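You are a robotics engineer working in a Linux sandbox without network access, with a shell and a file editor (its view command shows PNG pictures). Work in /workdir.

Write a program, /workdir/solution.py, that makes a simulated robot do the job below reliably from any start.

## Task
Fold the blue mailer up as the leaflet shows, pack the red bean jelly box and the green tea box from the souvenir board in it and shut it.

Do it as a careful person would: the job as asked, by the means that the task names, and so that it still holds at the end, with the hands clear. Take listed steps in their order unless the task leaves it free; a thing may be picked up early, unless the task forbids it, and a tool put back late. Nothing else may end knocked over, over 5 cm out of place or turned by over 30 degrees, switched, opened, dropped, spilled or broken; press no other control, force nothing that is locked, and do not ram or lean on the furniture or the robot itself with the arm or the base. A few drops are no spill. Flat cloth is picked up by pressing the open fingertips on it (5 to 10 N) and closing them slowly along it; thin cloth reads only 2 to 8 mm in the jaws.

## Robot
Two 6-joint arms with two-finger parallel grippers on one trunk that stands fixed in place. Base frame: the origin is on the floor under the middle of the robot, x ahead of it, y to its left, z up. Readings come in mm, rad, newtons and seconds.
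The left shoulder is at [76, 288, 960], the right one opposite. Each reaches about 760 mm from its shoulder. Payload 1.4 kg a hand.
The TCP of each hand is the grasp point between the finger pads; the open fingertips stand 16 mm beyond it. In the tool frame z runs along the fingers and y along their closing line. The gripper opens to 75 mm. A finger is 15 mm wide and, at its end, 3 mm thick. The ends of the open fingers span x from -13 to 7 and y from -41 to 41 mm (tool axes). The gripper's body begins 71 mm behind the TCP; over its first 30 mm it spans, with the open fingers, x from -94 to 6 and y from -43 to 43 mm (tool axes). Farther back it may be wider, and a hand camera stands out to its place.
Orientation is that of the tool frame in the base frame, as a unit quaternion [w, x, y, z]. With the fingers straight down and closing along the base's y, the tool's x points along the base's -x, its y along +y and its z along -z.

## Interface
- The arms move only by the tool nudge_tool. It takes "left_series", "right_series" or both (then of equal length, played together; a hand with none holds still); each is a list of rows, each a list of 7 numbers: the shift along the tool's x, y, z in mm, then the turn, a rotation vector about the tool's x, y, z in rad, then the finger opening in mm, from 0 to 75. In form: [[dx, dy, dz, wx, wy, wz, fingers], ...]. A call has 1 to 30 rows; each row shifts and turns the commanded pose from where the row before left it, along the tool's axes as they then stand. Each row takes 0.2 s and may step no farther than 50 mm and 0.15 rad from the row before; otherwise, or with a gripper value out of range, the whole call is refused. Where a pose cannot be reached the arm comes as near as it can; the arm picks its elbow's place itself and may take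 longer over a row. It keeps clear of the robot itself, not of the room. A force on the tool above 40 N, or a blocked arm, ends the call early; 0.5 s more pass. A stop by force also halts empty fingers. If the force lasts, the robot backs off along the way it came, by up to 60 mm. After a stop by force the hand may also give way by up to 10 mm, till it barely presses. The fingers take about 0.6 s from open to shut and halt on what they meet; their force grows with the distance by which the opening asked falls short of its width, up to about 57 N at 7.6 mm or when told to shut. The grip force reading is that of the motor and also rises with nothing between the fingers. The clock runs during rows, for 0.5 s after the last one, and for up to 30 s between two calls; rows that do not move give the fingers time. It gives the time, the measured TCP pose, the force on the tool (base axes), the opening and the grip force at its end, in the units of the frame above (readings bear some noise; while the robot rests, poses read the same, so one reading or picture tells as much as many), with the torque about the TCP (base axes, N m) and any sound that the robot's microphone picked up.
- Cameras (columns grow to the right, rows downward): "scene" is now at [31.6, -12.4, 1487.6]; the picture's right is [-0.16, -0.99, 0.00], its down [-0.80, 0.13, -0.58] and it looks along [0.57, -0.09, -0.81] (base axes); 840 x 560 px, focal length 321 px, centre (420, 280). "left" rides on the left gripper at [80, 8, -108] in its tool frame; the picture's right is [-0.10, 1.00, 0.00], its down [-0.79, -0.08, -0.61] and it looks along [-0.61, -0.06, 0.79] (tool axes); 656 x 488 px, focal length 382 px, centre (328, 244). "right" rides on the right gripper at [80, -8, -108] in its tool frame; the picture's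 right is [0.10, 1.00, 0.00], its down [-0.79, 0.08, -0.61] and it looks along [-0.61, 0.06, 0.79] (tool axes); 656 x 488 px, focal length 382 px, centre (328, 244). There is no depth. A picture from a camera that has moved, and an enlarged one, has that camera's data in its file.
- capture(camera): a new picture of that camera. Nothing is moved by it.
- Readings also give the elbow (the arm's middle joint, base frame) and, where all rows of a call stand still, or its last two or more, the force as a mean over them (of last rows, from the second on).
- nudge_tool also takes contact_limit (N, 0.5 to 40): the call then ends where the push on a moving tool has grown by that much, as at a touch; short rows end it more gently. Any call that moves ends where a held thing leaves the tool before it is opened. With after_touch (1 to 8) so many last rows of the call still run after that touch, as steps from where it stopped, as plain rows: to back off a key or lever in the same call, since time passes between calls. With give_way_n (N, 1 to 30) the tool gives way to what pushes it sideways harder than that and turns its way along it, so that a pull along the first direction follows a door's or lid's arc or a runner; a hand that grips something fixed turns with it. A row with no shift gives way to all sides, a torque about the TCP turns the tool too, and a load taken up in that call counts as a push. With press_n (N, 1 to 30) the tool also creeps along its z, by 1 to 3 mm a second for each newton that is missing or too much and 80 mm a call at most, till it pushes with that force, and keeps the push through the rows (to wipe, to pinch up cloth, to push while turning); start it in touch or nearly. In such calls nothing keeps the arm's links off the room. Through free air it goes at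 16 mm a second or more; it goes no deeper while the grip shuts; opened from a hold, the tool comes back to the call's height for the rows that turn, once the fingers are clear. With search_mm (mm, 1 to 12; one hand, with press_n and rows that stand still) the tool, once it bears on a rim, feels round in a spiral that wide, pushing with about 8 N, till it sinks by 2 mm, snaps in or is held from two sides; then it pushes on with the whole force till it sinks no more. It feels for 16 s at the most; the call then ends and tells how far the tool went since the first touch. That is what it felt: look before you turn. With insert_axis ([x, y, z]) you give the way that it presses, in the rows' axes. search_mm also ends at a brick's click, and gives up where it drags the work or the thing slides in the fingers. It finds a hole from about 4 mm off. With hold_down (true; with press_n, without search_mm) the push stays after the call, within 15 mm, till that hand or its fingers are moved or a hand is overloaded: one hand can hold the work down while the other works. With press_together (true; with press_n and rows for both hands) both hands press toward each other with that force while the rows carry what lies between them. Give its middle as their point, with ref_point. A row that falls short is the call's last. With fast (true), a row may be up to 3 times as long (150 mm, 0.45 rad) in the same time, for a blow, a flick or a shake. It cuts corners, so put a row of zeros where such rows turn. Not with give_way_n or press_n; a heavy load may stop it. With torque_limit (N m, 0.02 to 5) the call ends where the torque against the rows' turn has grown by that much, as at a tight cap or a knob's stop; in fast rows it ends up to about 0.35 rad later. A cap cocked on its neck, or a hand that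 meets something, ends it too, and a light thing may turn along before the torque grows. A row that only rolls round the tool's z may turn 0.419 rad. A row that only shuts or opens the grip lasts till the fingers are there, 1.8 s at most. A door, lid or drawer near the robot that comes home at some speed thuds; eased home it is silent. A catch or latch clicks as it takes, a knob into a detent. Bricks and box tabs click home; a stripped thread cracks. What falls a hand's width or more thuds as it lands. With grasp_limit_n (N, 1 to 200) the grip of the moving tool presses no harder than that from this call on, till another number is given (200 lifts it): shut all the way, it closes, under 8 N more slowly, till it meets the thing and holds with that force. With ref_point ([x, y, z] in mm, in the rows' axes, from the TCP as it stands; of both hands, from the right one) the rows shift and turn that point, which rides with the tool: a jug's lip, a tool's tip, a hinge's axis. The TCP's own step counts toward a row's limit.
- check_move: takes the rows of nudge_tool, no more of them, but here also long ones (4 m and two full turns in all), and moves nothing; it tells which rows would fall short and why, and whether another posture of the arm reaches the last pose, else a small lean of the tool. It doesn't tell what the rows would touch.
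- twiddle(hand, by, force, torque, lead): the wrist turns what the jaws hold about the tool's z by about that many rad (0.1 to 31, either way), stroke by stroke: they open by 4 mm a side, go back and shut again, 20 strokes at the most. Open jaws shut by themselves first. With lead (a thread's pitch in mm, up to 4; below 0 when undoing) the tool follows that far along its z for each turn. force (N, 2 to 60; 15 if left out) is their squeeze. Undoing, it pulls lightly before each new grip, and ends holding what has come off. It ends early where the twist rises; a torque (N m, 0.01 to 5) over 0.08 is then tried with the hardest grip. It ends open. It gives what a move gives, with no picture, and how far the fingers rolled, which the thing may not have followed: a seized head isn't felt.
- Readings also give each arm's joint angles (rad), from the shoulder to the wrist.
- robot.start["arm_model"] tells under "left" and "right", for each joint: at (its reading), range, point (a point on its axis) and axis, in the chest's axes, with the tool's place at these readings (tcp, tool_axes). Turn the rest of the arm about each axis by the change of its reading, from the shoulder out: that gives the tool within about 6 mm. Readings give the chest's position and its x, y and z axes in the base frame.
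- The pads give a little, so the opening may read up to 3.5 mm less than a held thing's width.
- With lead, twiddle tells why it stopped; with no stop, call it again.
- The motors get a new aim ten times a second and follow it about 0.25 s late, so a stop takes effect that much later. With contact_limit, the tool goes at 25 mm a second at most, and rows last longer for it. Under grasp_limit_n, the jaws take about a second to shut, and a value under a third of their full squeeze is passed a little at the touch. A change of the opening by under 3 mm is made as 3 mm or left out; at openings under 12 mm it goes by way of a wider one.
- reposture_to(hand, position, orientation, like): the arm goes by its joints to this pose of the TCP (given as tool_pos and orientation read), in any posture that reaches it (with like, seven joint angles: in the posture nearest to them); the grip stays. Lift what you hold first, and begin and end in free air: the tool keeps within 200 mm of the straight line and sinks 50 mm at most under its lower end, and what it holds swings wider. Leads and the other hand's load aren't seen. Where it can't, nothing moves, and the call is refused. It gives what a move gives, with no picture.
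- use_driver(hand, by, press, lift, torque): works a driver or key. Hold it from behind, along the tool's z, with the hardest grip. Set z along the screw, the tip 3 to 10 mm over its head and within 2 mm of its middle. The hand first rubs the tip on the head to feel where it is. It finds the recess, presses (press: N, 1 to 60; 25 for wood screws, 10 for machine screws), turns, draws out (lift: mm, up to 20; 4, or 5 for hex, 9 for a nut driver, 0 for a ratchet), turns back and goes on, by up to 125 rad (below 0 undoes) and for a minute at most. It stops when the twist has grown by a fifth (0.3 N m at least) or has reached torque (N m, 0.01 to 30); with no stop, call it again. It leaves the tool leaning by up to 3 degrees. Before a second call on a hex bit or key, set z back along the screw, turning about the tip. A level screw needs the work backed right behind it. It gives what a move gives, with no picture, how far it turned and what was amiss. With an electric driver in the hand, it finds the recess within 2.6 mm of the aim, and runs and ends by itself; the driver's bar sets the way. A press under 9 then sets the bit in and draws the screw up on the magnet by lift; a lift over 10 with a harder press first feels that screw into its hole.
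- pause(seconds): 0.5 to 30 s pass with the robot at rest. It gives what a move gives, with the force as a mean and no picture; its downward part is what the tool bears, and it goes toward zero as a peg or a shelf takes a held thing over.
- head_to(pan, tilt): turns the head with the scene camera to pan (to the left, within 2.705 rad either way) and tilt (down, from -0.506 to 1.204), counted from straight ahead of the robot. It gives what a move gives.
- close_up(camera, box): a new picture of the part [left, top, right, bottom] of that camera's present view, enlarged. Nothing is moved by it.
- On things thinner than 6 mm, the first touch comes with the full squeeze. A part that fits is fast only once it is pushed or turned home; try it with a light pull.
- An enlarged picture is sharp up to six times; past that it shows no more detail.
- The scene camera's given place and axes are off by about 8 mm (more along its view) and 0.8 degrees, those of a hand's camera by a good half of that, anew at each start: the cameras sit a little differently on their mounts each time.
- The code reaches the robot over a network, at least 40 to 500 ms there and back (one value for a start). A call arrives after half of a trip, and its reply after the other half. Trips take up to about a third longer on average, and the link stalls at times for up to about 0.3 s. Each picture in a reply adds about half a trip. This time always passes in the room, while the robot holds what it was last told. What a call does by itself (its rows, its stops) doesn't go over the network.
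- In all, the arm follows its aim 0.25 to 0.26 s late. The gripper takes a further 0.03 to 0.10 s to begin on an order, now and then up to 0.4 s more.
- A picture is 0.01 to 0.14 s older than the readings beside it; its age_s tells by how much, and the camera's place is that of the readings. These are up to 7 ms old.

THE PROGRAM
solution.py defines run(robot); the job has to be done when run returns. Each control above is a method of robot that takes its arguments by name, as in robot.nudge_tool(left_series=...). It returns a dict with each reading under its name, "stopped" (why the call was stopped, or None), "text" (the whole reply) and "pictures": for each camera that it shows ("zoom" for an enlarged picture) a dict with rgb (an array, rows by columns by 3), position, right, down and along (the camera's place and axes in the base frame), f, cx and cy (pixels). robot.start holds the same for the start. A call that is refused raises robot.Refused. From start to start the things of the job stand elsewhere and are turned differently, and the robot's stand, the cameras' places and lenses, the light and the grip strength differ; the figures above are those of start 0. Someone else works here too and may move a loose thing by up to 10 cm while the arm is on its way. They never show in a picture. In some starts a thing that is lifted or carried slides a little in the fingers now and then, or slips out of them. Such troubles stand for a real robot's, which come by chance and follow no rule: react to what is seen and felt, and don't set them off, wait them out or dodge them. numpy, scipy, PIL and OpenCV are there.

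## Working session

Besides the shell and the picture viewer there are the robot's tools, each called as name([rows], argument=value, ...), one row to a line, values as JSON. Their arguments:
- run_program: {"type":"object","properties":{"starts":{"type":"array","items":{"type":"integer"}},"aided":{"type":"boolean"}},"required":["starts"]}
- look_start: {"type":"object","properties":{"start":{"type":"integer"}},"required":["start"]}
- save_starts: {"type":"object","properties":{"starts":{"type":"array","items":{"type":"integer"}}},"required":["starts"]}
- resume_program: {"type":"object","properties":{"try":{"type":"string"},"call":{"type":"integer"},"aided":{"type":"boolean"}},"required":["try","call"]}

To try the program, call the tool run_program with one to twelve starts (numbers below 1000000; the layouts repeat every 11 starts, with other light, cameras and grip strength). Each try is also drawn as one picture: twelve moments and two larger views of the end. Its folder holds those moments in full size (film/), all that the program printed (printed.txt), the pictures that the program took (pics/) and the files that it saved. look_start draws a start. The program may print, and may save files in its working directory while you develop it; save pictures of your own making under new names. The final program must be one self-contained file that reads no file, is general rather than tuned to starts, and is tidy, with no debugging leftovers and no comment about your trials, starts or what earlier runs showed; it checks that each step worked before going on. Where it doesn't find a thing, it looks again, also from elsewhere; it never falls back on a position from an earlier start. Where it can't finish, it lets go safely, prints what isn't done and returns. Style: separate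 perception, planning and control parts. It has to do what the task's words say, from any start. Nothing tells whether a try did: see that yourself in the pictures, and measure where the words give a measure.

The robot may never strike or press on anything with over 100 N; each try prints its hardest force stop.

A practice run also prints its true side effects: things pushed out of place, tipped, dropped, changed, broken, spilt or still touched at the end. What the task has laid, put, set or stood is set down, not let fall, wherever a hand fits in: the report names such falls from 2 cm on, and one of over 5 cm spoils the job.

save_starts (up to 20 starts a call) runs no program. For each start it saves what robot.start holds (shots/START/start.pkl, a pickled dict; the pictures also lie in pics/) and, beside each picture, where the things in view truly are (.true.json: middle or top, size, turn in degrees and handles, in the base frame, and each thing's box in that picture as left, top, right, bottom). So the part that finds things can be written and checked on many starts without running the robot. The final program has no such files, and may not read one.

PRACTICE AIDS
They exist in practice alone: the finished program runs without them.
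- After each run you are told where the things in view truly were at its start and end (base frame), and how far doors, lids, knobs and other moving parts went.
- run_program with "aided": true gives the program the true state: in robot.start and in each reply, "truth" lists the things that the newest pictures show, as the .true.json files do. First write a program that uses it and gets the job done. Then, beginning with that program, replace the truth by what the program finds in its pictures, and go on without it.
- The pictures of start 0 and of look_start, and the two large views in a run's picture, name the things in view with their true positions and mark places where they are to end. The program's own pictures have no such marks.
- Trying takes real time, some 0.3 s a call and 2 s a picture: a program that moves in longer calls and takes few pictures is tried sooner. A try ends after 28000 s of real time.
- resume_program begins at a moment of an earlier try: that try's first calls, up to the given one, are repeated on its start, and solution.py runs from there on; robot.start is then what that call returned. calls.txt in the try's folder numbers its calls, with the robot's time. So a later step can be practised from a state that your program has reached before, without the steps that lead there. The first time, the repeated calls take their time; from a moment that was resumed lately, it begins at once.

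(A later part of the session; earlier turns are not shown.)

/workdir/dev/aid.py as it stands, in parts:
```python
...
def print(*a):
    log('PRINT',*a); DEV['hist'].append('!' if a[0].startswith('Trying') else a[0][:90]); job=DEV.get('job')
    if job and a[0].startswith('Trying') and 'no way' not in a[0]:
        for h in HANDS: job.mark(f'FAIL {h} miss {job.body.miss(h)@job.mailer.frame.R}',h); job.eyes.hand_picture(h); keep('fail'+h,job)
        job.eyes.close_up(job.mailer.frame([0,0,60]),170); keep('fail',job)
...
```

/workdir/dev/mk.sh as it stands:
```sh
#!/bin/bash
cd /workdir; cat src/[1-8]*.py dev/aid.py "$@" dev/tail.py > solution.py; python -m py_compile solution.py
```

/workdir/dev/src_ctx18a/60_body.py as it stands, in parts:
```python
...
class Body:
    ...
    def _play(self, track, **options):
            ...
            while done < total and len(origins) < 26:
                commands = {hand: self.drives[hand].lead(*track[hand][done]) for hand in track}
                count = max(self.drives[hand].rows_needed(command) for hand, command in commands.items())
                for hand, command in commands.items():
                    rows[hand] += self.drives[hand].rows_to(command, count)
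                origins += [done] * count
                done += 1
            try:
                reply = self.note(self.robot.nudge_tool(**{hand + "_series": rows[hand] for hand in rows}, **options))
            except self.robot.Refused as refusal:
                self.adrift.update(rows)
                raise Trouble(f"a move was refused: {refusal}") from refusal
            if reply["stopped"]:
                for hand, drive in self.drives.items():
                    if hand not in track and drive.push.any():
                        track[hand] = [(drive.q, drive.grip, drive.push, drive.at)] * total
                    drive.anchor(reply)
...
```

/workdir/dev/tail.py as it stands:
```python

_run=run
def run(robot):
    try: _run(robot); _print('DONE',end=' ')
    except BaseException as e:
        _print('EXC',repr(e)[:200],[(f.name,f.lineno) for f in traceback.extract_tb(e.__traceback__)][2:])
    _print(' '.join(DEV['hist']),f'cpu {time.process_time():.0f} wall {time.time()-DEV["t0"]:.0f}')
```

View /tmp/v103.png

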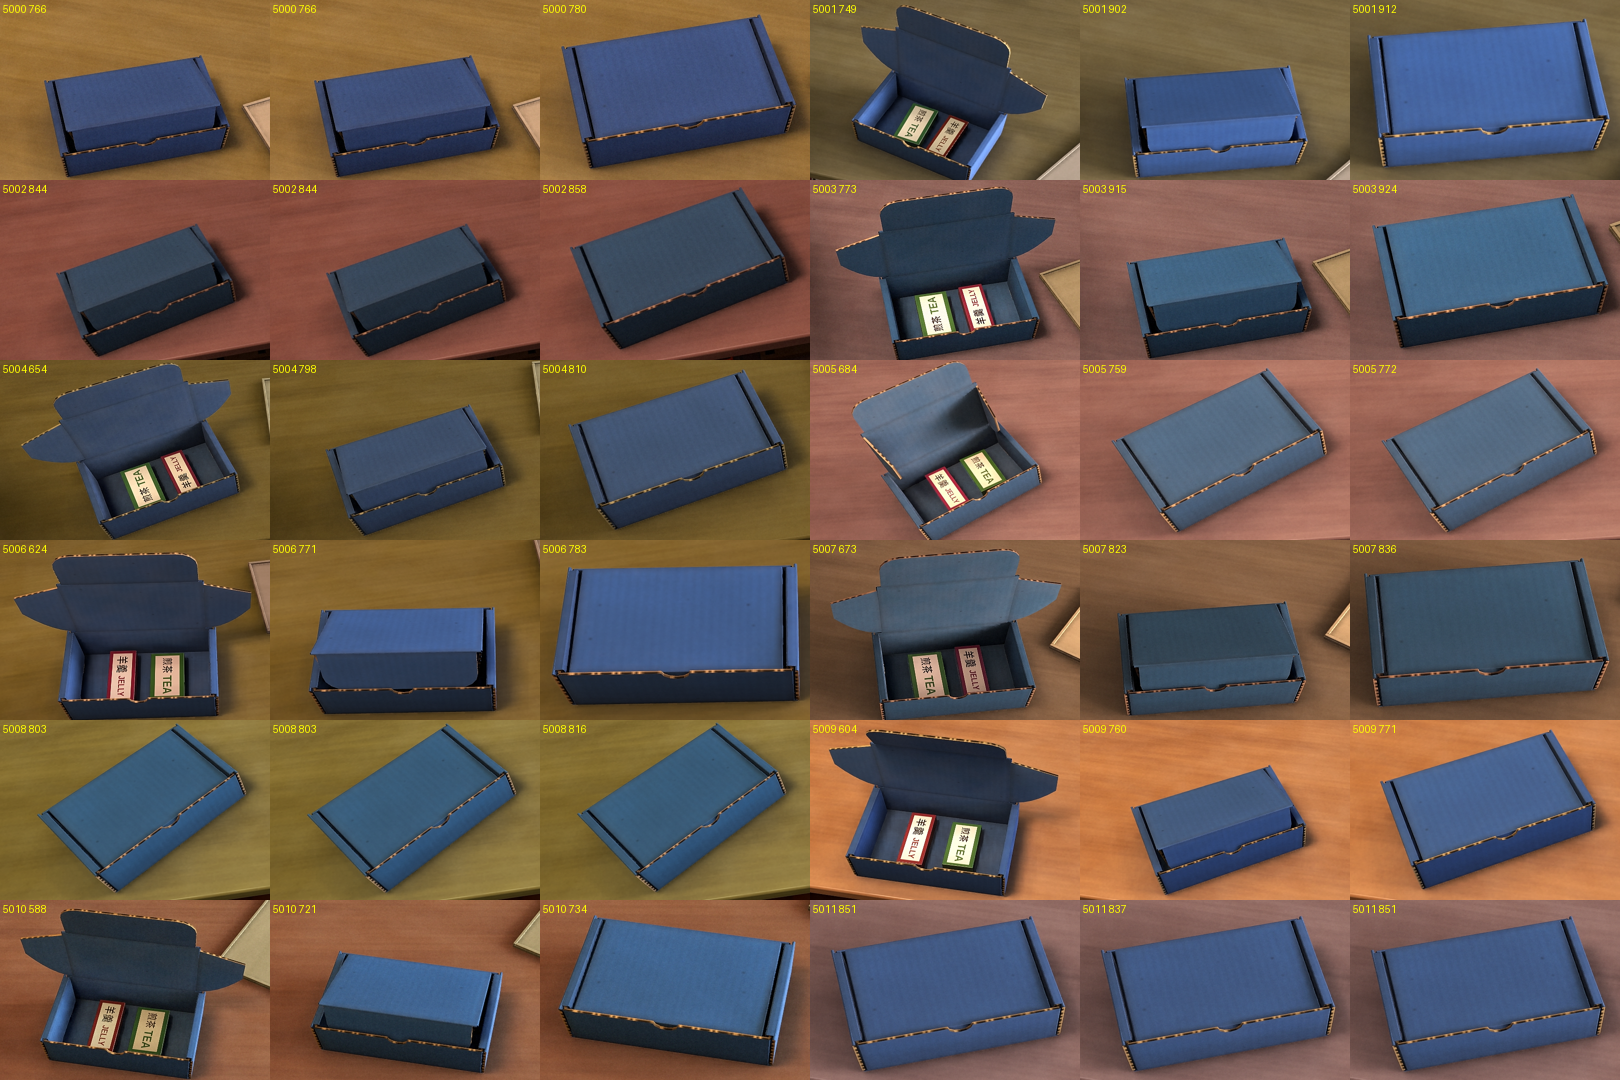

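```bash
cd /workdir && cat > /tmp/v2.py <<'EOF'
import glob,os
from PIL import Image, ImageDraw
def zs(s):
    z=sorted(glob.glob(f'runs/103_start{s}/pics/*_zoom.png'),key=lambda p:int(os.path.basename(p).split('_')[0]))
    return z,[int(os.path.basename(p).split('_')[0]) for p in z]
W,H=400,267
im=Image.new('RGB',(W*4,H))
for k,s in enumerate((5000,5002,5008,5011)):
    z,n=zs(s); first=[i for i in range(len(n)) if i==0 or n[i]-n[i-1]>3]
    i=first[-5]
    p=Image.open(z[i]).convert('RGB').resize((W,H)); ImageDraw.Draw(p).text((3,3),f'{s} {n[i]}',fill=(255,255,0)); im.paste(p,(k*W,0))
im.save('/tmp/v103b.png')
z,n=zs(5001); print(n[-45:])
sel=[i for i in range(len(n)) if 560<n[i]<760]
W,H=270,180
im=Image.new('RGB',(W*6,H*((len(sel)+5)//6)))
for k,i in enumerate(sel):
    p=Image.open(z[i]).convert('RGB').resize((W,H)); ImageDraw.Draw(p).text((3,3),f'{n[i]}',fill=(255,255,0)); im.paste(p,((k%6)*W,(k//6)*H))
im.save('/tmp/v103c.png')
EOF
python /tmp/v2.py
```

```text
[244, 272, 292, 306, 336, 352, 389, 423, 448, 481, 495, 522, 562, 593, 608, 642, 644, 645, 646, 648, 649, 650, 676, 678, 679, 681, 682, 683, 701, 703, 704, 705, 723, 725, 726, 727, 749, 751, 752, 786, 822, 836, 866, 902, 912]
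```

View /tmp/v103b.png

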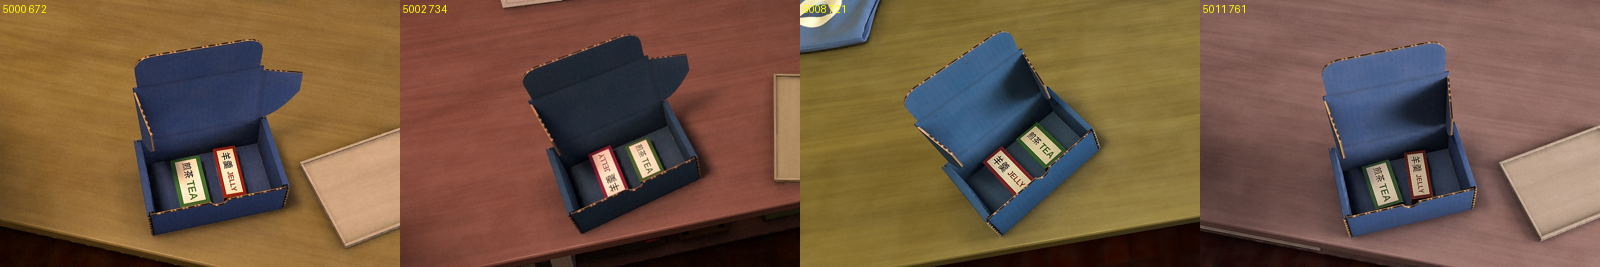

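View /tmp/v103c.png

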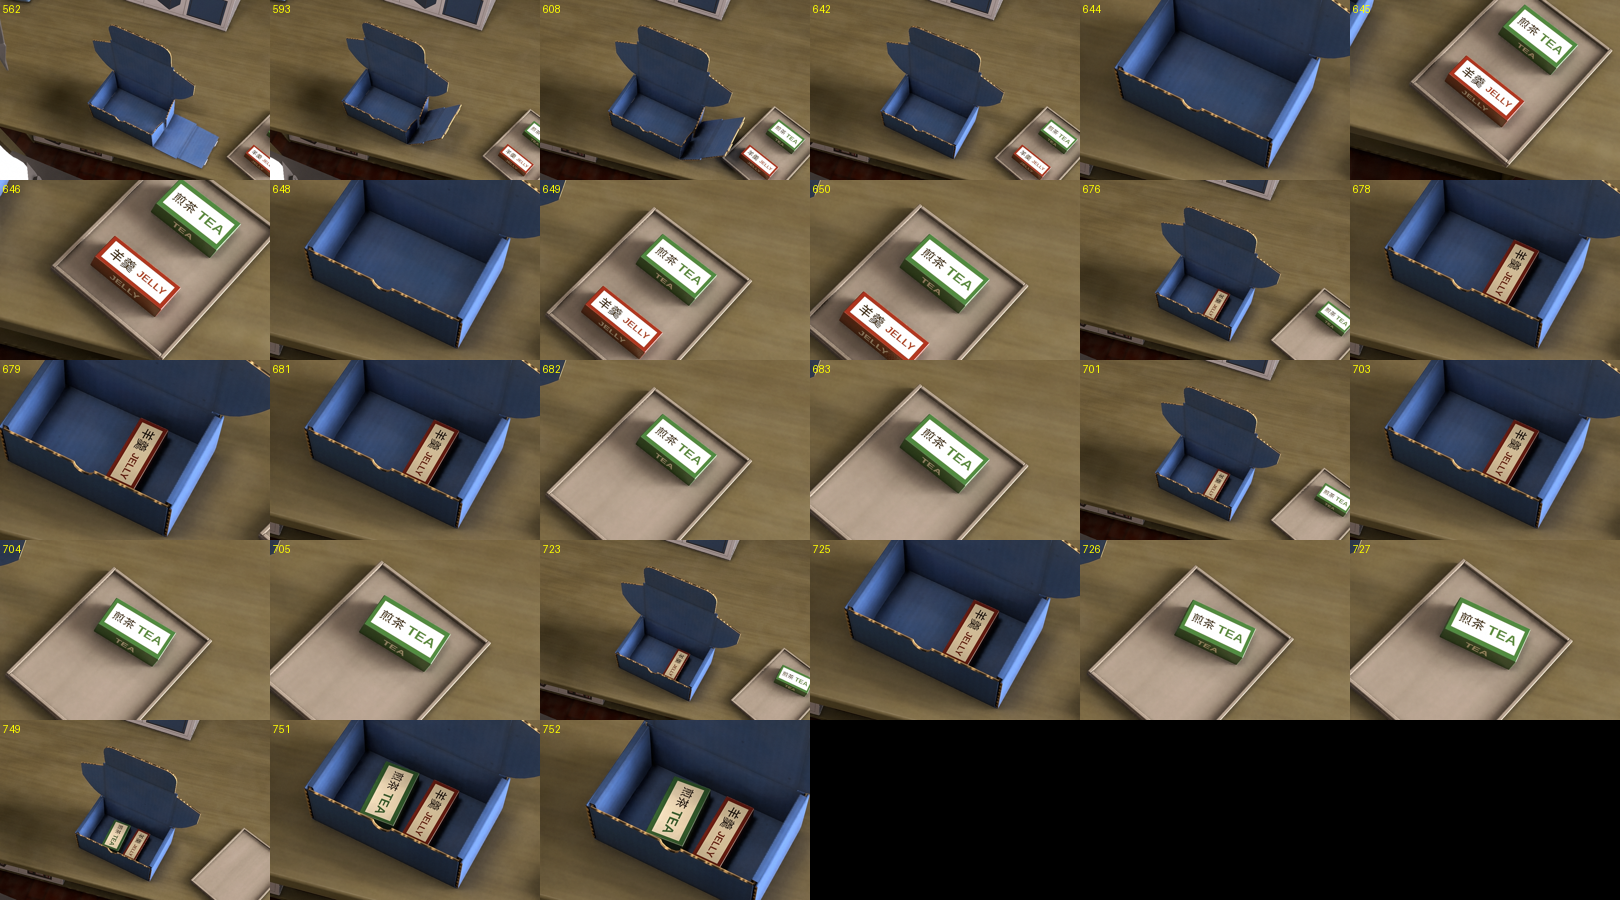

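```bash
cd /workdir && for f in runs/090_*/printed.txt runs/097_*/printed.txt runs/103_*/printed.txt; do s=$(echo $f | sed 's/.*start\([0-9]*\).*/\1/'); grep -H "Trying" $f | sed "s/^runs\/\([0-9]*\)_start[0-9]*\/printed.txt:/\1 $s L$((s%11)) /" | cut -c1-130; done; grep -l "not in the fingers" runs/0[89]*/log.txt; ls runs/103_start5001/pics | awk -F_ '$1>675 && $1<750' | tr '\n' ' '; sed -n 640,712p runs/103_start5001/calls.txt | tr '\n' ';' | sed 's/nudge_tool/n/g'
```

```text
090 2000 L9 Trying to raise the flap tuck: the flap is not between the fingers
090 2000 L9 Trying to roll the side wall L: a move ended early: stopped in row 3 (left hand): the force on the tool passed its lim
090 2000 L9 Trying to roll the side wall L: a move ended early: stopped in row 2 (left hand): the force on the tool passed its lim
090 2002 L0 Trying to raise the flap tuck: the flap is not between the fingers
090 2004 L2 Trying to fold in the ear fearR: right hand out of reach, approached as far as the arm can: row 1 (row 1: the arm woul
090 2005 L3 Trying to roll the side wall R: a move ended early: stopped in row 2 (left hand): the force on the tool passed its lim
090 2007 L5 Trying to raise the flap front: a move ended early: stopped in row 1 (left hand): the force on the tool passed its lim
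090 2009 L7 Trying to raise the flap front: a move ended early: stopped in row 11 (left hand): the force on the tool passed its li
090 2009 L7 Trying to fold in the ear fearR: the right hand is held up
090 2009 L7 Trying to pack the red bean jelly box: the box is not where it was seen
090 2010 L8 Trying to pack the green tea box: the box is not in the fingers as it should be
090 2011 L9 Trying to raise the flap tuck: the flap is not between the fingers
097 4001 L8 Trying to pack the red bean jelly box: the box is not where it was seen
097 4003 L10 Trying to fold in the ear bearR: a move ended early: stopped in row 3 (right hand): the force on the tool passed its 
097 4004 L0 Trying to roll the side wall L: the left hand is held up
097 4005 L1 Trying to pack the red bean jelly box: a move ended early: stopped in row 1 (right hand): the force on the tool passed
097 4006 L2 Trying to pack the green tea box: the box is not in the fingers as it should be
097 4006 L2 Trying to pack the green tea box: the box is not in the fingers as it should be
097 4007 L3 Trying to roll the side wall L: the left hand is held up
097 4007 L3 Trying to bend back the lid's wingL: no way was found
097 4007 L3 Trying to roll the side wall L: no way was found
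097 4007 L3 Trying to roll the side wall L: no way was found
097 4007 L3 Trying to roll the side wall L: the flap is not between the fingers
103 5000 L6 Trying to raise the flap front: a move ended early: stopped in row 13 (left hand): the force on the tool passed its li
103 5001 L7 Trying to pack the green tea box: the box is not in the fingers as it should be
103 5001 L7 Trying to pack the green tea box: the box is not in the fingers as it should be
103 5009 L4 Trying to lift the lid: left hand out of reach, approached as far as the arm can: row 23 (row 23: the arm would meet t
103 5011 L6 Trying to lift the lid: the flap is not between the fingers
103 5011 L6 Trying to lift the lid: the flap is not between the fingers
runs/085_start35/log.txt
runs/085_start37/log.txt
runs/085_start41/log.txt
runs/085_start43/log.txt
runs/088_start66/log.txt
runs/088_start71/log.txt
runs/091_start3008/log.txt
676_zoom.json 676_zoom.png 677_scene.json 677_scene.png 678_zoom.json 678_zoom.png 679_zoom.json 679_zoom.png 680_scene.json 680_scene.png 681_zoom.json 681_zoom.png 682_zoom.json 682_zoom.png 683_zoom.json 683_zoom.png 686_right.json 686_right.png 700_scene.json 700_scene.png 701_zoom.json 701_zoom.png 702_scene.json 702_scene.png 703_zoom.json 703_zoom.png 704_zoom.json 704_zoom.png 705_zoom.json 705_zoom.png 708_right.json 708_right.png 722_scene.json 722_scene.png 723_zoom.json 723_zoom.png 724_scene.json 724_scene.png 725_zoom.json 725_zoom.png 726_zoom.json 726_zoom.png 727_zoom.json 727_zoom.png 733_right.json 733_right.png 748_scene.json 748_scene.png 749_zoom.json 749_zoom.png 640 1415.1 s n;641 1416.4 s n;642 1419.9 s n;643 1422.0 s n;644 1423.7 s n;645 1424.8 s n;646 1426.3 s n;647 1428.0 s n;648 1429.1 s n;649 1430.7 s n;650 1432.5 s n;651 1437.4 s n;652 1438.6 s n;653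 1439.0 s capture;654 1439.6 s close_up;655 1441.7 s capture;656 1442.2 s close_up;657 1442.8 s close_up;658 1443.4 s close_up;659 1449.8 s n;660 1451.7 s n;661 1452.1 s capture;662 1454.2 s n;663 1455.5 s n;664 1459.2 s n;665 1461.2 s n;666 1462.9 s n;667 1464.0 s n;668 1465.5 s n;669 1467.3 s n;670 1468.4 s n;671 1469.9 s n;672 1471.6 s n;673 1477.0 s n;674 1478.2 s n;675 1478.6 s capture;676 1479.2 s close_up;677 1481.3 s capture;678 1481.9 s close_up;679 1482.5 s close_up;680 1483.1 s close_up;681 1489.7 s n;682 1491.6 s n;683 1492.7 s n;684 1493.8 s n;685 1494.9 s n;686 1495.3 s capture;687 1497.4 s n;688 1498.4 s n;689 1499.7 s n;690 1503.2 s n;691 1505.5 s n;692 1511.3 s n;693 1512.4 s n;694 1514.4 s n;695 1516.6 s n;696 1518.9 s n;697 1522.0 s n;698 1523.8 s n;699 1530.0 s n;700 1532.5 s n;701 1532.8 s capture;702 1533.4 s close_up;703 1535.5 s capture;704 1536.1 s close_up;705 1536.7 s close_up;706 1543.5 s n;707 1545.4 s n;708 1546.5 s n;709 1547.5 s n;710 1548.6 s n;711 1550.5 s n;712 1551.8 s n;
```

```bash
cd /workdir && for r in 085_start35 085_start41 088_start66 088_start71 091_start3008; do echo == $r; grep -B7 -A1 "not in the fingers" runs/$r/log.txt | cut -c1-150; done
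```

```text
== 085_start35
GOOD gre (array([ 551.2, -161.9]), -13, array([79.8, 44.8, 21.3])) err [ 2.5  0.2 -0.5]
STEP pack the green tea box: right 4.0 4.0 #572 t=1035
  above #577 [263 186  61] g75/0 F1,2
  gripped #581 [263 186  17] g47/4 F2,2
  SOUND 583 thud
  STOP 583 stopped in row 25 (right hand): the held thing left the tool; the commanded pose is now th
  carried #588 [ 29   9 107] g0/0 F2,1
PRINT Trying to pack the green tea box: the box is not in the fingers as it should be
  FAIL left miss [0. 0. 0.] #588 [-365 -161  222] g0/36 F1,2 back=89 front=89 gt=180 gw=-9 gx=372 gy=60 gz=759 innerL=91 outerL=90 outerR=90 rw=-176 r
== 085_start41
GOOD red (array([ 450.8, -143.5]), 83, array([89.1, 35. , 21. ])) err [ 1.4  0.4 -0.5]
GOOD gre (array([ 548.5, -155.9]), 83, array([68.5, 37.3, 20. ])) err [2.  0.4 0. ]
STEP pack the red bean jelly box: left 3.6 3.6 #587 t=1115
  above #593 [348   9  55] g75/0 F10,2
  gripped #597 [352   9  16] g37/5 F3,2
  STOP 599 stopped (left hand): the held thing left the tool; the commanded pose is now the measured 
  carried #603 [-28   7 103] g0/18 F3,1
PRINT Trying to pack the red bean jelly box: the box is not in the fingers as it should be
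  FAIL left miss [-0.2 -0.4 -0.9] #603 [-28   7 103] g0/18 F3,1 ry=-144
== 088_start66
SAW #543 0.73  
GOOD red (array([430.2, 150.1]), 3, array([84.7, 33.9, 21. ])) err [-0.5  0.1 -1. ]
GOOD gre (array([ 593.3, -297.7]), 65, array([75.7, 41.2, 20.8])) err [-2.  -1.3 -0.5]
STEP pack the green tea box: right 3.3 3.3 #550 t=1022
  above #553 [430 142  58] g75/0 F3,4
  gripped [ 0.5 -0.5  0.9] #559 [431 143  15] g42/8 F2,3
  STOP 560 stopped in row 8 (right hand): the held thing left the tool; the commanded pose is now the
PRINT Trying to pack the green tea box: the box is not in the fingers as it should be
  FAIL left miss [0. 0. 0.] #561 [-378 -129  227] g0/40 F1,7 front=89 gw=-118 gx=577 gy=-310 gz=759 innerL=92 outerL=90 outerR=90 rw=-177 rx=422 ry=14
== 088_start71
SAW #548 0.80  
GOOD red (array([412.9, 204.2]), 4, array([84.8, 34.9, 21. ])) err [0.9 0.  0. ]
GOOD gre (array([ 665.4, -137. ]), 64, array([78.5, 41.6, 20.9])) err [-1.1 -0.5  0. ]
STEP pack the green tea box: right 6.7 6.7 #555 t=1106
  above #561 [311 243  63] g75/0 F9,3
  gripped [-1.4 -0.6 -1.9] #565 [312 242  15] g45/7 F6,2
  STOP 566 stopped in row 7 (right hand): the held thing left the tool; the commanded pose is now the
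PRINT Trying to pack the green tea box: the box is not in the fingers as it should be
  FAIL left miss [ 1.1  0.2 -0.5] #567 [-320 -110  225] g0/40 F1,8 back=89 front=89 gw=-118 gx=659 gy=-145 gz=756 innerL=95 outerL=90 outerR=90 rw=-17
== 091_start3008
GOOD gre (array([ 657.5, -138.7]), 64, array([78.5, 41.6, 20.9])) err [-1.2 -0.3  0. ]
STEP pack the green tea box: right 4.7 4.7 #566 t=1119
  pick #571 [223 255  16] g75/0 F4,3
  pick #572 [222 255  15] g56/0 F6,2
  pick #573 [222 256  15] g45/8 F1,3
  pack #574 [225 252  66] g44/8 F4,2
  STOP 575 stopped in row 4 (right hand): the held thing left the tool; the commanded pose is now the
PRINT Trying to pack the green tea box: the box is not in the fingers as it should be
  FAIL left miss [-0.7 -0.7  0. ] #580 [-383 -155  229] g0/37 F1,4 back=89 front=89 gw=-120 gx=642 gy=-145 gz=756 innerL=94 outerL=90 outerR=90 rw=177
```

```bash
cd /workdir; for r in 085_start37 085_start43; do echo == $r; grep -B6 -A0 "not in the fingers" runs/$r/log.txt | cut -c1-150; done; grep -n "def carry_way" -A32 src/50_room.py; sed -n 712,740p runs/103_start5001/calls.txt | tr '\n' ';' | sed 's/nudge_tool/n/g'
```

```text
== 085_start37
GOOD red (array([430.7,  64.3]), 3, array([84.6, 33.7, 21. ])) err [-1.4 -0.   0. ]
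GOOD gre (array([ 502. , -397.3]), 29, array([68.9, 39.3, 20.5])) err [0.5 0.6 0. ]
STEP pack the green tea box: right 3.3 3.3 #521 t=1002
  above #523 [510  19  58] g75/0 F4,2
  gripped #527 [508  18  12] g38/6 F2,3
  STOP 528 stopped in row 6 (right hand): the held thing left the tool; the commanded pose is now the
PRINT Trying to pack the green tea box: the box is not in the fingers as it should be
== 085_start43
GOOD gre (array([562.4, -40. ]), 9, array([75.9, 43.1, 21. ])) err [-1.6 -0.2  0. ]
STEP pack the red bean jelly box: right 2.7 2.7 #538 t=1191
  above #543 [223 208  54] g75/0 F5,3
  gripped #549 [198 213  26] g34/4 F12,3
  STOP 552 stopped in row 23 (right hand): the held thing left the tool; the commanded pose is now th
  carried #556 [ 29  10 103] g0/43 F12,1
PRINT Trying to pack the red bean jelly box: the box is not in the fingers as it should be
262:    def carry_way(self, arm, start, end, card, solid, load):
263-        """A cost, and poses along which a load (points in the tool's frame) is carried low, level and clear."""
264-        around, shares = cKDTree(np.vstack([card.points, solid[:, :3]])), np.linspace(0, 1, 25)
265-        yaw = math.degrees(to_rotvec(end.R @ start.R.T)[2])
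266-        best = math.inf, None
267-        for corner, angle in product(CORNERS, (yaw, yaw - math.copysign(360, yaw))):
268-            p = start.p + np.outer(shares, end.p - start.p) + np.outer(1 - np.abs(2 * shares - 1), corner)
269-            R = turns(Z, shares * angle) @ start.R
270-            cost = np.linalg.norm(corner) / 20 + corner[2] / 8
271-            if cost < best[0] and arm.postures(p, R)[1].min() > 0.06:
272-                gaps = around.query(p[:, None] + load @ R.transpose(0, 2, 1), distance_upper_bound=28)[0].min(1)
273-                cost += np.sum(np.maximum(0, 28 - gaps) ** 2) / 8
274-                if cost < best[0] and gaps.min() > min(15, gaps[0], gaps[-1]) - 3:
275-                    cost += self.strain(arm, p, R, 0, card, solid, 22, 22)[1].sum()
276-                    best = min(best, (cost, list(map(Frame, p[2::2], R[2::2]))), key=lambda plan: plan[0])
277-        return best
278-
279-    def way(self, arm, start, end, opening, card, solid):
280-        """Poses between which the joints can go straight from one pose to another through free air."""
281-        ends = [arm.postures(pose.p[None], pose.R[None])[0][0] for pose in (start, end)]
282-        scale = np.array([450, 450, 400, 250, 180, 120])
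283-        cramped = np.minimum(self.strain(arm, *stacked([start, end]), opening, card, solid, 12, 30)[1], 60)
284-
285-        def length(a, b):
286-            return np.linalg.norm((a - b) * scale, axis=-1)
287-
288-        def free_share(a, b, berth):
289-            qs = np.linspace(a, b, 3 + int(length(a, b) / 16))[1:-1]
290-            p, R = stacked([arm.true_pose(q) for q in qs])
291-            from_ends = np.array([length(qs, q) for q in ends])
292-            midway = from_ends.min(0) > 70
293-            allowed = 10 + cramped @ np.clip(1.5 - from_ends / 80, 0, 1)
294-            blocked = np.zeros(len(qs), bool)
712 1551.8 s n;713 1553.2 s n;714 1554.7 s n;715 1558.7 s n;716 1560.6 s n;717 1562.1 s n;718 1563.5 s n;719 1564.9 s n;720 1566.2 s n;721 1567.2 s n;722 1568.5 s n;723 1569.8 s n;724 1570.9 s n;725 1572.0 s n;726 1573.3 s n;727 1574.6 s n;728 1575.9 s n;729 1577.0 s n;730 1585.9 s pause;731 1588.4 s n;732 1590.1 s n;733 1591.4 s n;734 1594.1 s n;735 1595.9 s n;736 1599.8 s n;737 1605.3 s n;738 1605.7 s capture;739 1606.2 s close_up;740 1613.5 s n;
```

```bash
cd /workdir
cat > dev/e52.py <<'EOF'
DEV['marks']=False; DEV['cap']=3000
def _with_marks(name):
    f=getattr(Skills,name)
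    def g(self,*a):
        DEV['marks']=True
        try: f(self,*a)
        finally: DEV['marks']=False
    setattr(Skills,name,g)
_with_marks('pack'); _with_marks('lift_lid')
EOF
bash dev/mk.sh dev/e52.py
```

```text
(no output)
```

run_program(starts=[5001,4006,5011,5009,2010,6000,6004,6005,6006,6007,6009,6015], aided=true)

```text
start 5001: the program ran to its end; ended at 1830 s after 863 calls; force stops 0; side effects: none; picture: runs/104_start5001/film.png
truly, at the start (base frame, mm): blue mailer middle [492.0, 360.0, 741.0], turned -77.0 degrees; red bean jelly box middle [403.0, -84.0, 757.0], turned -112.0 degrees; blue mailer inside top [496.0, 360.0, 743.0], turned -77.0 degrees; green tea box middle [490.0, -119.0, 756.0], turned -112.0 degrees; blue mailer left front ear middle [380.0, 451.0, 741.0], turned to -0.0 degrees (shut 90.0, open 0.0); blue mailer left inner wall middle [446.0, 551.0, 741.0], turned to 0.0 degrees (shut 90.0, open 0.0); blue mailer left wall top middle [454.0, 517.0, 741.0], turned to 0.0 degrees (shut 90.0, open 0.0); blue mailer left outer wall middle [462.0, 482.0, 741.0], turned to -0.0 degrees (shut 90.0, open 0.0); blue mailer front wall middle [405.0, 339.0, 741.0], turned to 0.0 degrees (shut 90.0, open 0.0); souvenir board middle [449.0, -102.0, 745.0], turned -112.0 degrees; blue mailer left back ear middle [550.0, 492.0, 741.0], turned to 0.0 degrees (shut 90.0, open 0.0); blue mailer right front ear middle [433.0, 227.0, 741.0], turned to -0.0 degrees (shut 90.0, open 0.0)
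truly, at the end (base frame, mm): blue mailer middle [403.0, 138.0, 741.0], turned -62.0 degrees; blue mailer left wall top middle [361.0, 218.0, 807.0], turned to 86.7 degrees (shut 90.0, open 0.0); blue mailer left outer wall middle [359.0, 221.0, 774.0], turned to 89.6 degrees (shut 90.0, open 0.0); blue mailer left inner wall middle [362.0, 215.0, 775.0], turned to 92.7 degrees (shut 90.0, open 0.0); blue mailer left lid wing middle [367.0, 209.0, 780.0], turned to 97.0 degrees (shut 90.0, open 0.0); blue mailer left front ear middle [333.0, 203.0, 773.0], turned to 89.5 degrees (shut 90.0, open 0.0); blue mailer lid middle [403.0, 139.0, 804.0], turned to 91.4 degrees (shut 90.0, open 0.0); blue mailer back wall middle [452.0, 165.0, 774.0], turned to 91.0 degrees (shut 90.0, open 0.0); blue mailer tuck flap middle [355.0, 113.0, 773.0], turned to 88.2 degrees (shut 90.0, open 0.0); blue mailer front wall middle [353.0, 112.0, 774.0], turned to 89.4 degrees (shut 90.0, open 0.0)
truly, parts that move: blue mailer left front ear turns from 90 (shut) to 0 (open) degrees: -0 at the start, -7.1 to 145.9 on the way, 89.5 at the end; blue mailer left inner wall turns from 90 (shut) to 0 (open) degrees: 0 at the start, -0.1 to 97.9 on the way, 92.7 at the end; blue mailer left wall top turns from 90 (shut) to 0 (open) degrees: 0 at the start, -0.1 to 98.5 on the way, 86.7 at the end; blue mailer left outer wall turns from 90 (shut) to 0 (open) degrees: -0 at the start, -4.4 to 90.4 on the way, 89.6 at the end; blue mailer front wall turns from 90 (shut) to 0 (open) degrees: 0 at the start, -0.3 to 139.2 on the way, 89.4 at the end; blue mailer left back ear turns from 90 (shut) to 0 (open) degrees: 0 at the start, -28.1 to 143 on the way, 89.5 at the end; blue mailer right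 front ear turns from 90 (shut) to 0 (open) degrees: -0 at the start, -6.5 to 149.2 on the way, 89.5 at the end; blue mailer back wall turns from 90 (shut) to 0 (open) degrees: -0 at the start, -0 to 148.3 on the way, 91 at the end
DONE rais-fearL ~ rais-front rais-front rais-tuck lift-lid flat-fearL fold-the fold-the ~ ~ fold-bearL ~ fold-bearR fold-fearL fold-fearR rais-L set-back roll-L rais-R ~ roll-R pack-red pack-green ! pack-green fold-wingL fold-wingR bend-tuck ~ tuck-lid shut-lid The mailer is folded up, packed and shut. cpu 142 wall 2475

start 4006: the program ran to its end; ended at 1832 s after 986 calls; force stops 0; side effects: none; picture: runs/104_start4006/film.png
truly, at the start (base frame, mm): blue mailer middle [422.0, 282.0, 746.0], turned -55.0 degrees; red bean jelly box middle [566.0, -69.0, 761.0], turned 166.0 degrees; blue mailer inside top [426.0, 284.0, 748.0], turned -55.0 degrees; green tea box middle [542.0, -168.0, 762.0], turned 166.0 degrees; blue mailer front wall middle [350.0, 231.0, 746.0], turned to 0.0 degrees (shut 90.0, open 0.0); blue mailer left front ear middle [284.0, 326.0, 746.0], turned to -0.0 degrees (shut 90.0, open 0.0); blue mailer right front ear middle [417.0, 138.0, 746.0], turned to -0.0 degrees (shut 90.0, open 0.0); blue mailer left outer wall middle [350.0, 385.0, 746.0], turned to -0.0 degrees (shut 90.0, open 0.0); blue mailer right outer wall middle [495.0, 179.0, 746.0], turned to -0.0 degrees (shut 90.0, open 0.0); blue mailer left wall top middle [329.0, 414.0, 746.0], turned to 0.0 degrees (shut 90.0, open 0.0); blue mailer back wall middle [495.0, 333.0, 746.0], turned to -0.0 degrees (shut 90.0, open 0.0); blue mailer right wall top middle [515.0, 150.0, 746.0], turned to 0.0 degrees (shut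 90.0, open 0.0); blue mailer left inner wall middle [309.0, 443.0, 746.0], turned to 0.0 degrees (shut 90.0, open 0.0); blue mailer left back ear middle [428.0, 427.0, 746.0], turned to 0.0 degrees (shut 90.0, open 0.0); blue mailer right back ear middle [560.0, 238.0, 746.0], turned to 0.0 degrees (shut 90.0, open 0.0); blue mailer right inner wall middle [536.0, 121.0, 746.0], turned to 0.0 degrees (shut 90.0, open 0.0)
truly, at the end (base frame, mm): blue mailer middle [444.0, 129.0, 746.0], turned -85.0 degrees; red bean jelly box middle [444.0, 158.0, 757.0], turned -173.0 degrees; green tea box middle [452.0, 101.0, 759.0], turned -174.0 degrees; blue mailer left wall top middle [437.0, 219.0, 811.0], turned to 90.8 degrees (shut 90.0, open 0.0); blue mailer left lid wing middle [437.0, 207.0, 826.0], turned to 98.4 degrees (shut 90.0, open 0.0); blue mailer left outer wall middle [437.0, 222.0, 779.0], turned to 89.6 degrees (shut 90.0, open 0.0); blue mailer left inner wall middle [437.0, 215.0, 779.0], turned to 88.6 degrees (shut 90.0, open 0.0); blue mailer tuck flap middle [387.0, 124.0, 868.0], turned to 56.4 degrees (shut 90.0, open 0.0); blue mailer lid middle [458.0, 130.0, 845.0], turned to 52.9 degrees (shut 90.0, open 0.0); blue mailer front wall middle [389.0, 124.0, 779.0], turned to 90.7 degrees (shut 90.0, open 0.0)
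truly, parts that move: blue mailer front wall turns from 90 (shut) to 0 (open) degrees: 0 at the start, 0 to 142 on the way, 90.7 at the end; blue mailer left front ear turns from 90 (shut) to 0 (open) degrees: -0 at the start, -11.6 to 151.4 on the way, 89.5 at the end; blue mailer right front ear turns from 90 (shut) to 0 (open) degrees: -0 at the start, -11.6 to 149 on the way, 89.5 at the end; blue mailer left outer wall turns from 90 (shut) to 0 (open) degrees: -0 at the start, -0.1 to 90.4 on the way, 89.6 at the end; blue mailer right outer wall turns from 90 (shut) to 0 (open) degrees: -0 at the start, -0.1 to 90.4 on the way, 89.6 at the end; blue mailer left wall top turns from 90 (shut) to 0 (open) degrees: 0 at the start, 0 to 98.1 on the way, 90.8 at the end; blue mailer back wall turns from 90 (shut) to 0 (open) degrees: -0 at the start, -0.2 to 149.7 on the way, 89.7 at the end; blue mailer right wall top turns from 90 (shut) to 0 (open) degrees: 0 at the start, -0.3 to 98.6 on the way, 83.3 at the end
DONE rais-front rais-front ~ rais-tuck lift-lid fold-the fold-the ~ ~ fold-bearL ~ fold-bearR fold-fearL fold-fearR rais-L set-back roll-L rais-R roll-R pack-red pack-green fold-wingL fold-wingR bend-tuck ~ tuck-lid tuck-lid tuck-lid tuck-lid tuck-lid bend-tuck ! bend-tuck ! bend-tuck ! bend-tuck ! bend-tuck ! bend-tuck ! Gave up (could not bend the tuck flap): the lid is not shut. cpu 161 wall 2502

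start 5011: the program ran to its end; ended at 1411 s after 786 calls; force stops 0; side effects: none; picture: runs/104_start5011/film.png
truly, at the start (base frame, mm): blue mailer middle [471.0, 228.0, 750.0], turned 52.0 degrees; red bean jelly box middle [443.0, -78.0, 765.0], turned -144.0 degrees; blue mailer inside top [468.0, 231.0, 751.0], turned 52.0 degrees; green tea box middle [496.0, -149.0, 764.0], turned -144.0 degrees; blue mailer back wall middle [401.0, 284.0, 750.0], turned to -0.0 degrees (shut 90.0, open 0.0); blue mailer left back ear middle [331.0, 192.0, 750.0], turned to 0.0 degrees (shut 90.0, open 0.0); blue mailer lid middle [333.0, 338.0, 750.0], turned to -0.0 degrees (shut 90.0, open 0.0); blue mailer left lid wing middle [267.0, 254.0, 750.0], turned to 0.0 degrees (shut 90.0, open 0.0); blue mailer left outer wall middle [393.0, 129.0, 750.0], turned to -0.0 degrees (shut 90.0, open 0.0); blue mailer left wall top middle [371.0, 101.0, 750.0], turned to 0.0 degrees (shut 90.0, open 0.0); blue mailer right back ear middle [474.0, 373.0, 750.0], turned to 0.0 degrees (shut 90.0, open 0.0); blue mailer tuck flap middle [267.0, 389.0, 750.0], turned to -0.0 degrees (shut 90.0, open 0.0); blue mailer left inner wall middle [349.0, 74.0, 750.0], turned to 0.0 degrees (shut 90.0, open 0.0); blue mailer right lid wing middle [398.0, 421.0, 750.0], turned to 0.0 degrees (shut 90.0, open 0.0); blue mailer front wall middle [541.0, 174.0, 750.0], turned to 0.0 degrees (shut 90.0, open 0.0); blue mailer left front ear middle [469.0, 84.0, 750.0], turned to -0.0 degrees (shut 90.0, open 0.0)
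truly, at the end (base frame, mm): blue mailer middle [402.0, 136.0, 750.0], turned -63.0 degrees; red bean jelly box middle [420.0, 111.0, 762.0], turned -162.0 degrees; blue mailer inside top [405.0, 138.0, 751.0], turned -63.0 degrees; green tea box middle [392.0, 165.0, 761.0], turned -151.0 degrees; blue mailer left wall top middle [362.0, 217.0, 815.0], turned to 85.1 degrees (shut 90.0, open 0.0); blue mailer left outer wall middle [360.0, 220.0, 783.0], turned to 89.6 degrees (shut 90.0, open 0.0); blue mailer left inner wall middle [363.0, 213.0, 784.0], turned to 94.2 degrees (shut 90.0, open 0.0); blue mailer left lid wing middle [368.0, 207.0, 789.0], turned to 98.3 degrees (shut 90.0, open 0.0); blue mailer left front ear middle [333.0, 202.0, 781.0], turned to 89.5 degrees (shut 90.0, open 0.0); blue mailer lid middle [402.0, 136.0, 813.0], turned to 91.3 degrees (shut 90.0, open 0.0); blue mailer back wall middle [452.0, 161.0, 783.0], turned to 91.1 degrees (shut 90.0, open 0.0); blue mailer tuck flap middle [354.0, 112.0, 781.0], turned to 88.3 degrees (shut 90.0, open 0.0); blue mailer front wall middle [351.0, 111.0, 782.0], turned to 89.3 degrees (shut 90.0, open 0.0)
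truly, parts that move: blue mailer back wall turns from 90 (shut) to 0 (open) degrees: -0 at the start, -0.1 to 148.3 on the way, 91.1 at the end; blue mailer left back ear turns from 90 (shut) to 0 (open) degrees: 0 at the start, -27.9 to 143.9 on the way, 89.5 at the end; blue mailer lid turns from 90 (shut) to 0 (open) degrees: -0 at the start, -40.5 to 91.3 on the way, 91.3 at the end; blue mailer left lid wing turns from 90 (shut) to 0 (open) degrees: 0 at the start, 0 to 165.6 on the way, 98.3 at the end; blue mailer left outer wall turns from 90 (shut) to 0 (open) degrees: -0 at the start, -0 to 90.4 on the way, 89.6 at the end; blue mailer left wall top turns from 90 (shut) to 0 (open) degrees: 0 at the start, -0.1 to 98 on the way, 85.1 at the end; blue mailer right back ear turns from 90 (shut) to 0 (open) degrees: 0 at the start, -27.9 to 145.5 on the way, 89.5 at the end; blue mailer tuck flap turns from 90 (shut) to 0 (open) degrees: -0 at the start, -8.7 to 115.3 on the way, 88.3 at the end
DONE rais-front rais-tuck ~ ! rais-tuck ~ lift-lid fold-the ~ fold-the ~ fold-bearL fold-bearR fold-fearL fold-fearR rais-L set-back roll-L rais-R roll-R pack-red ~ pack-green fold-wingL fold-wingR bend-tuck tuck-lid shut-lid The mailer is folded up, packed and shut. cpu 151 wall 2052

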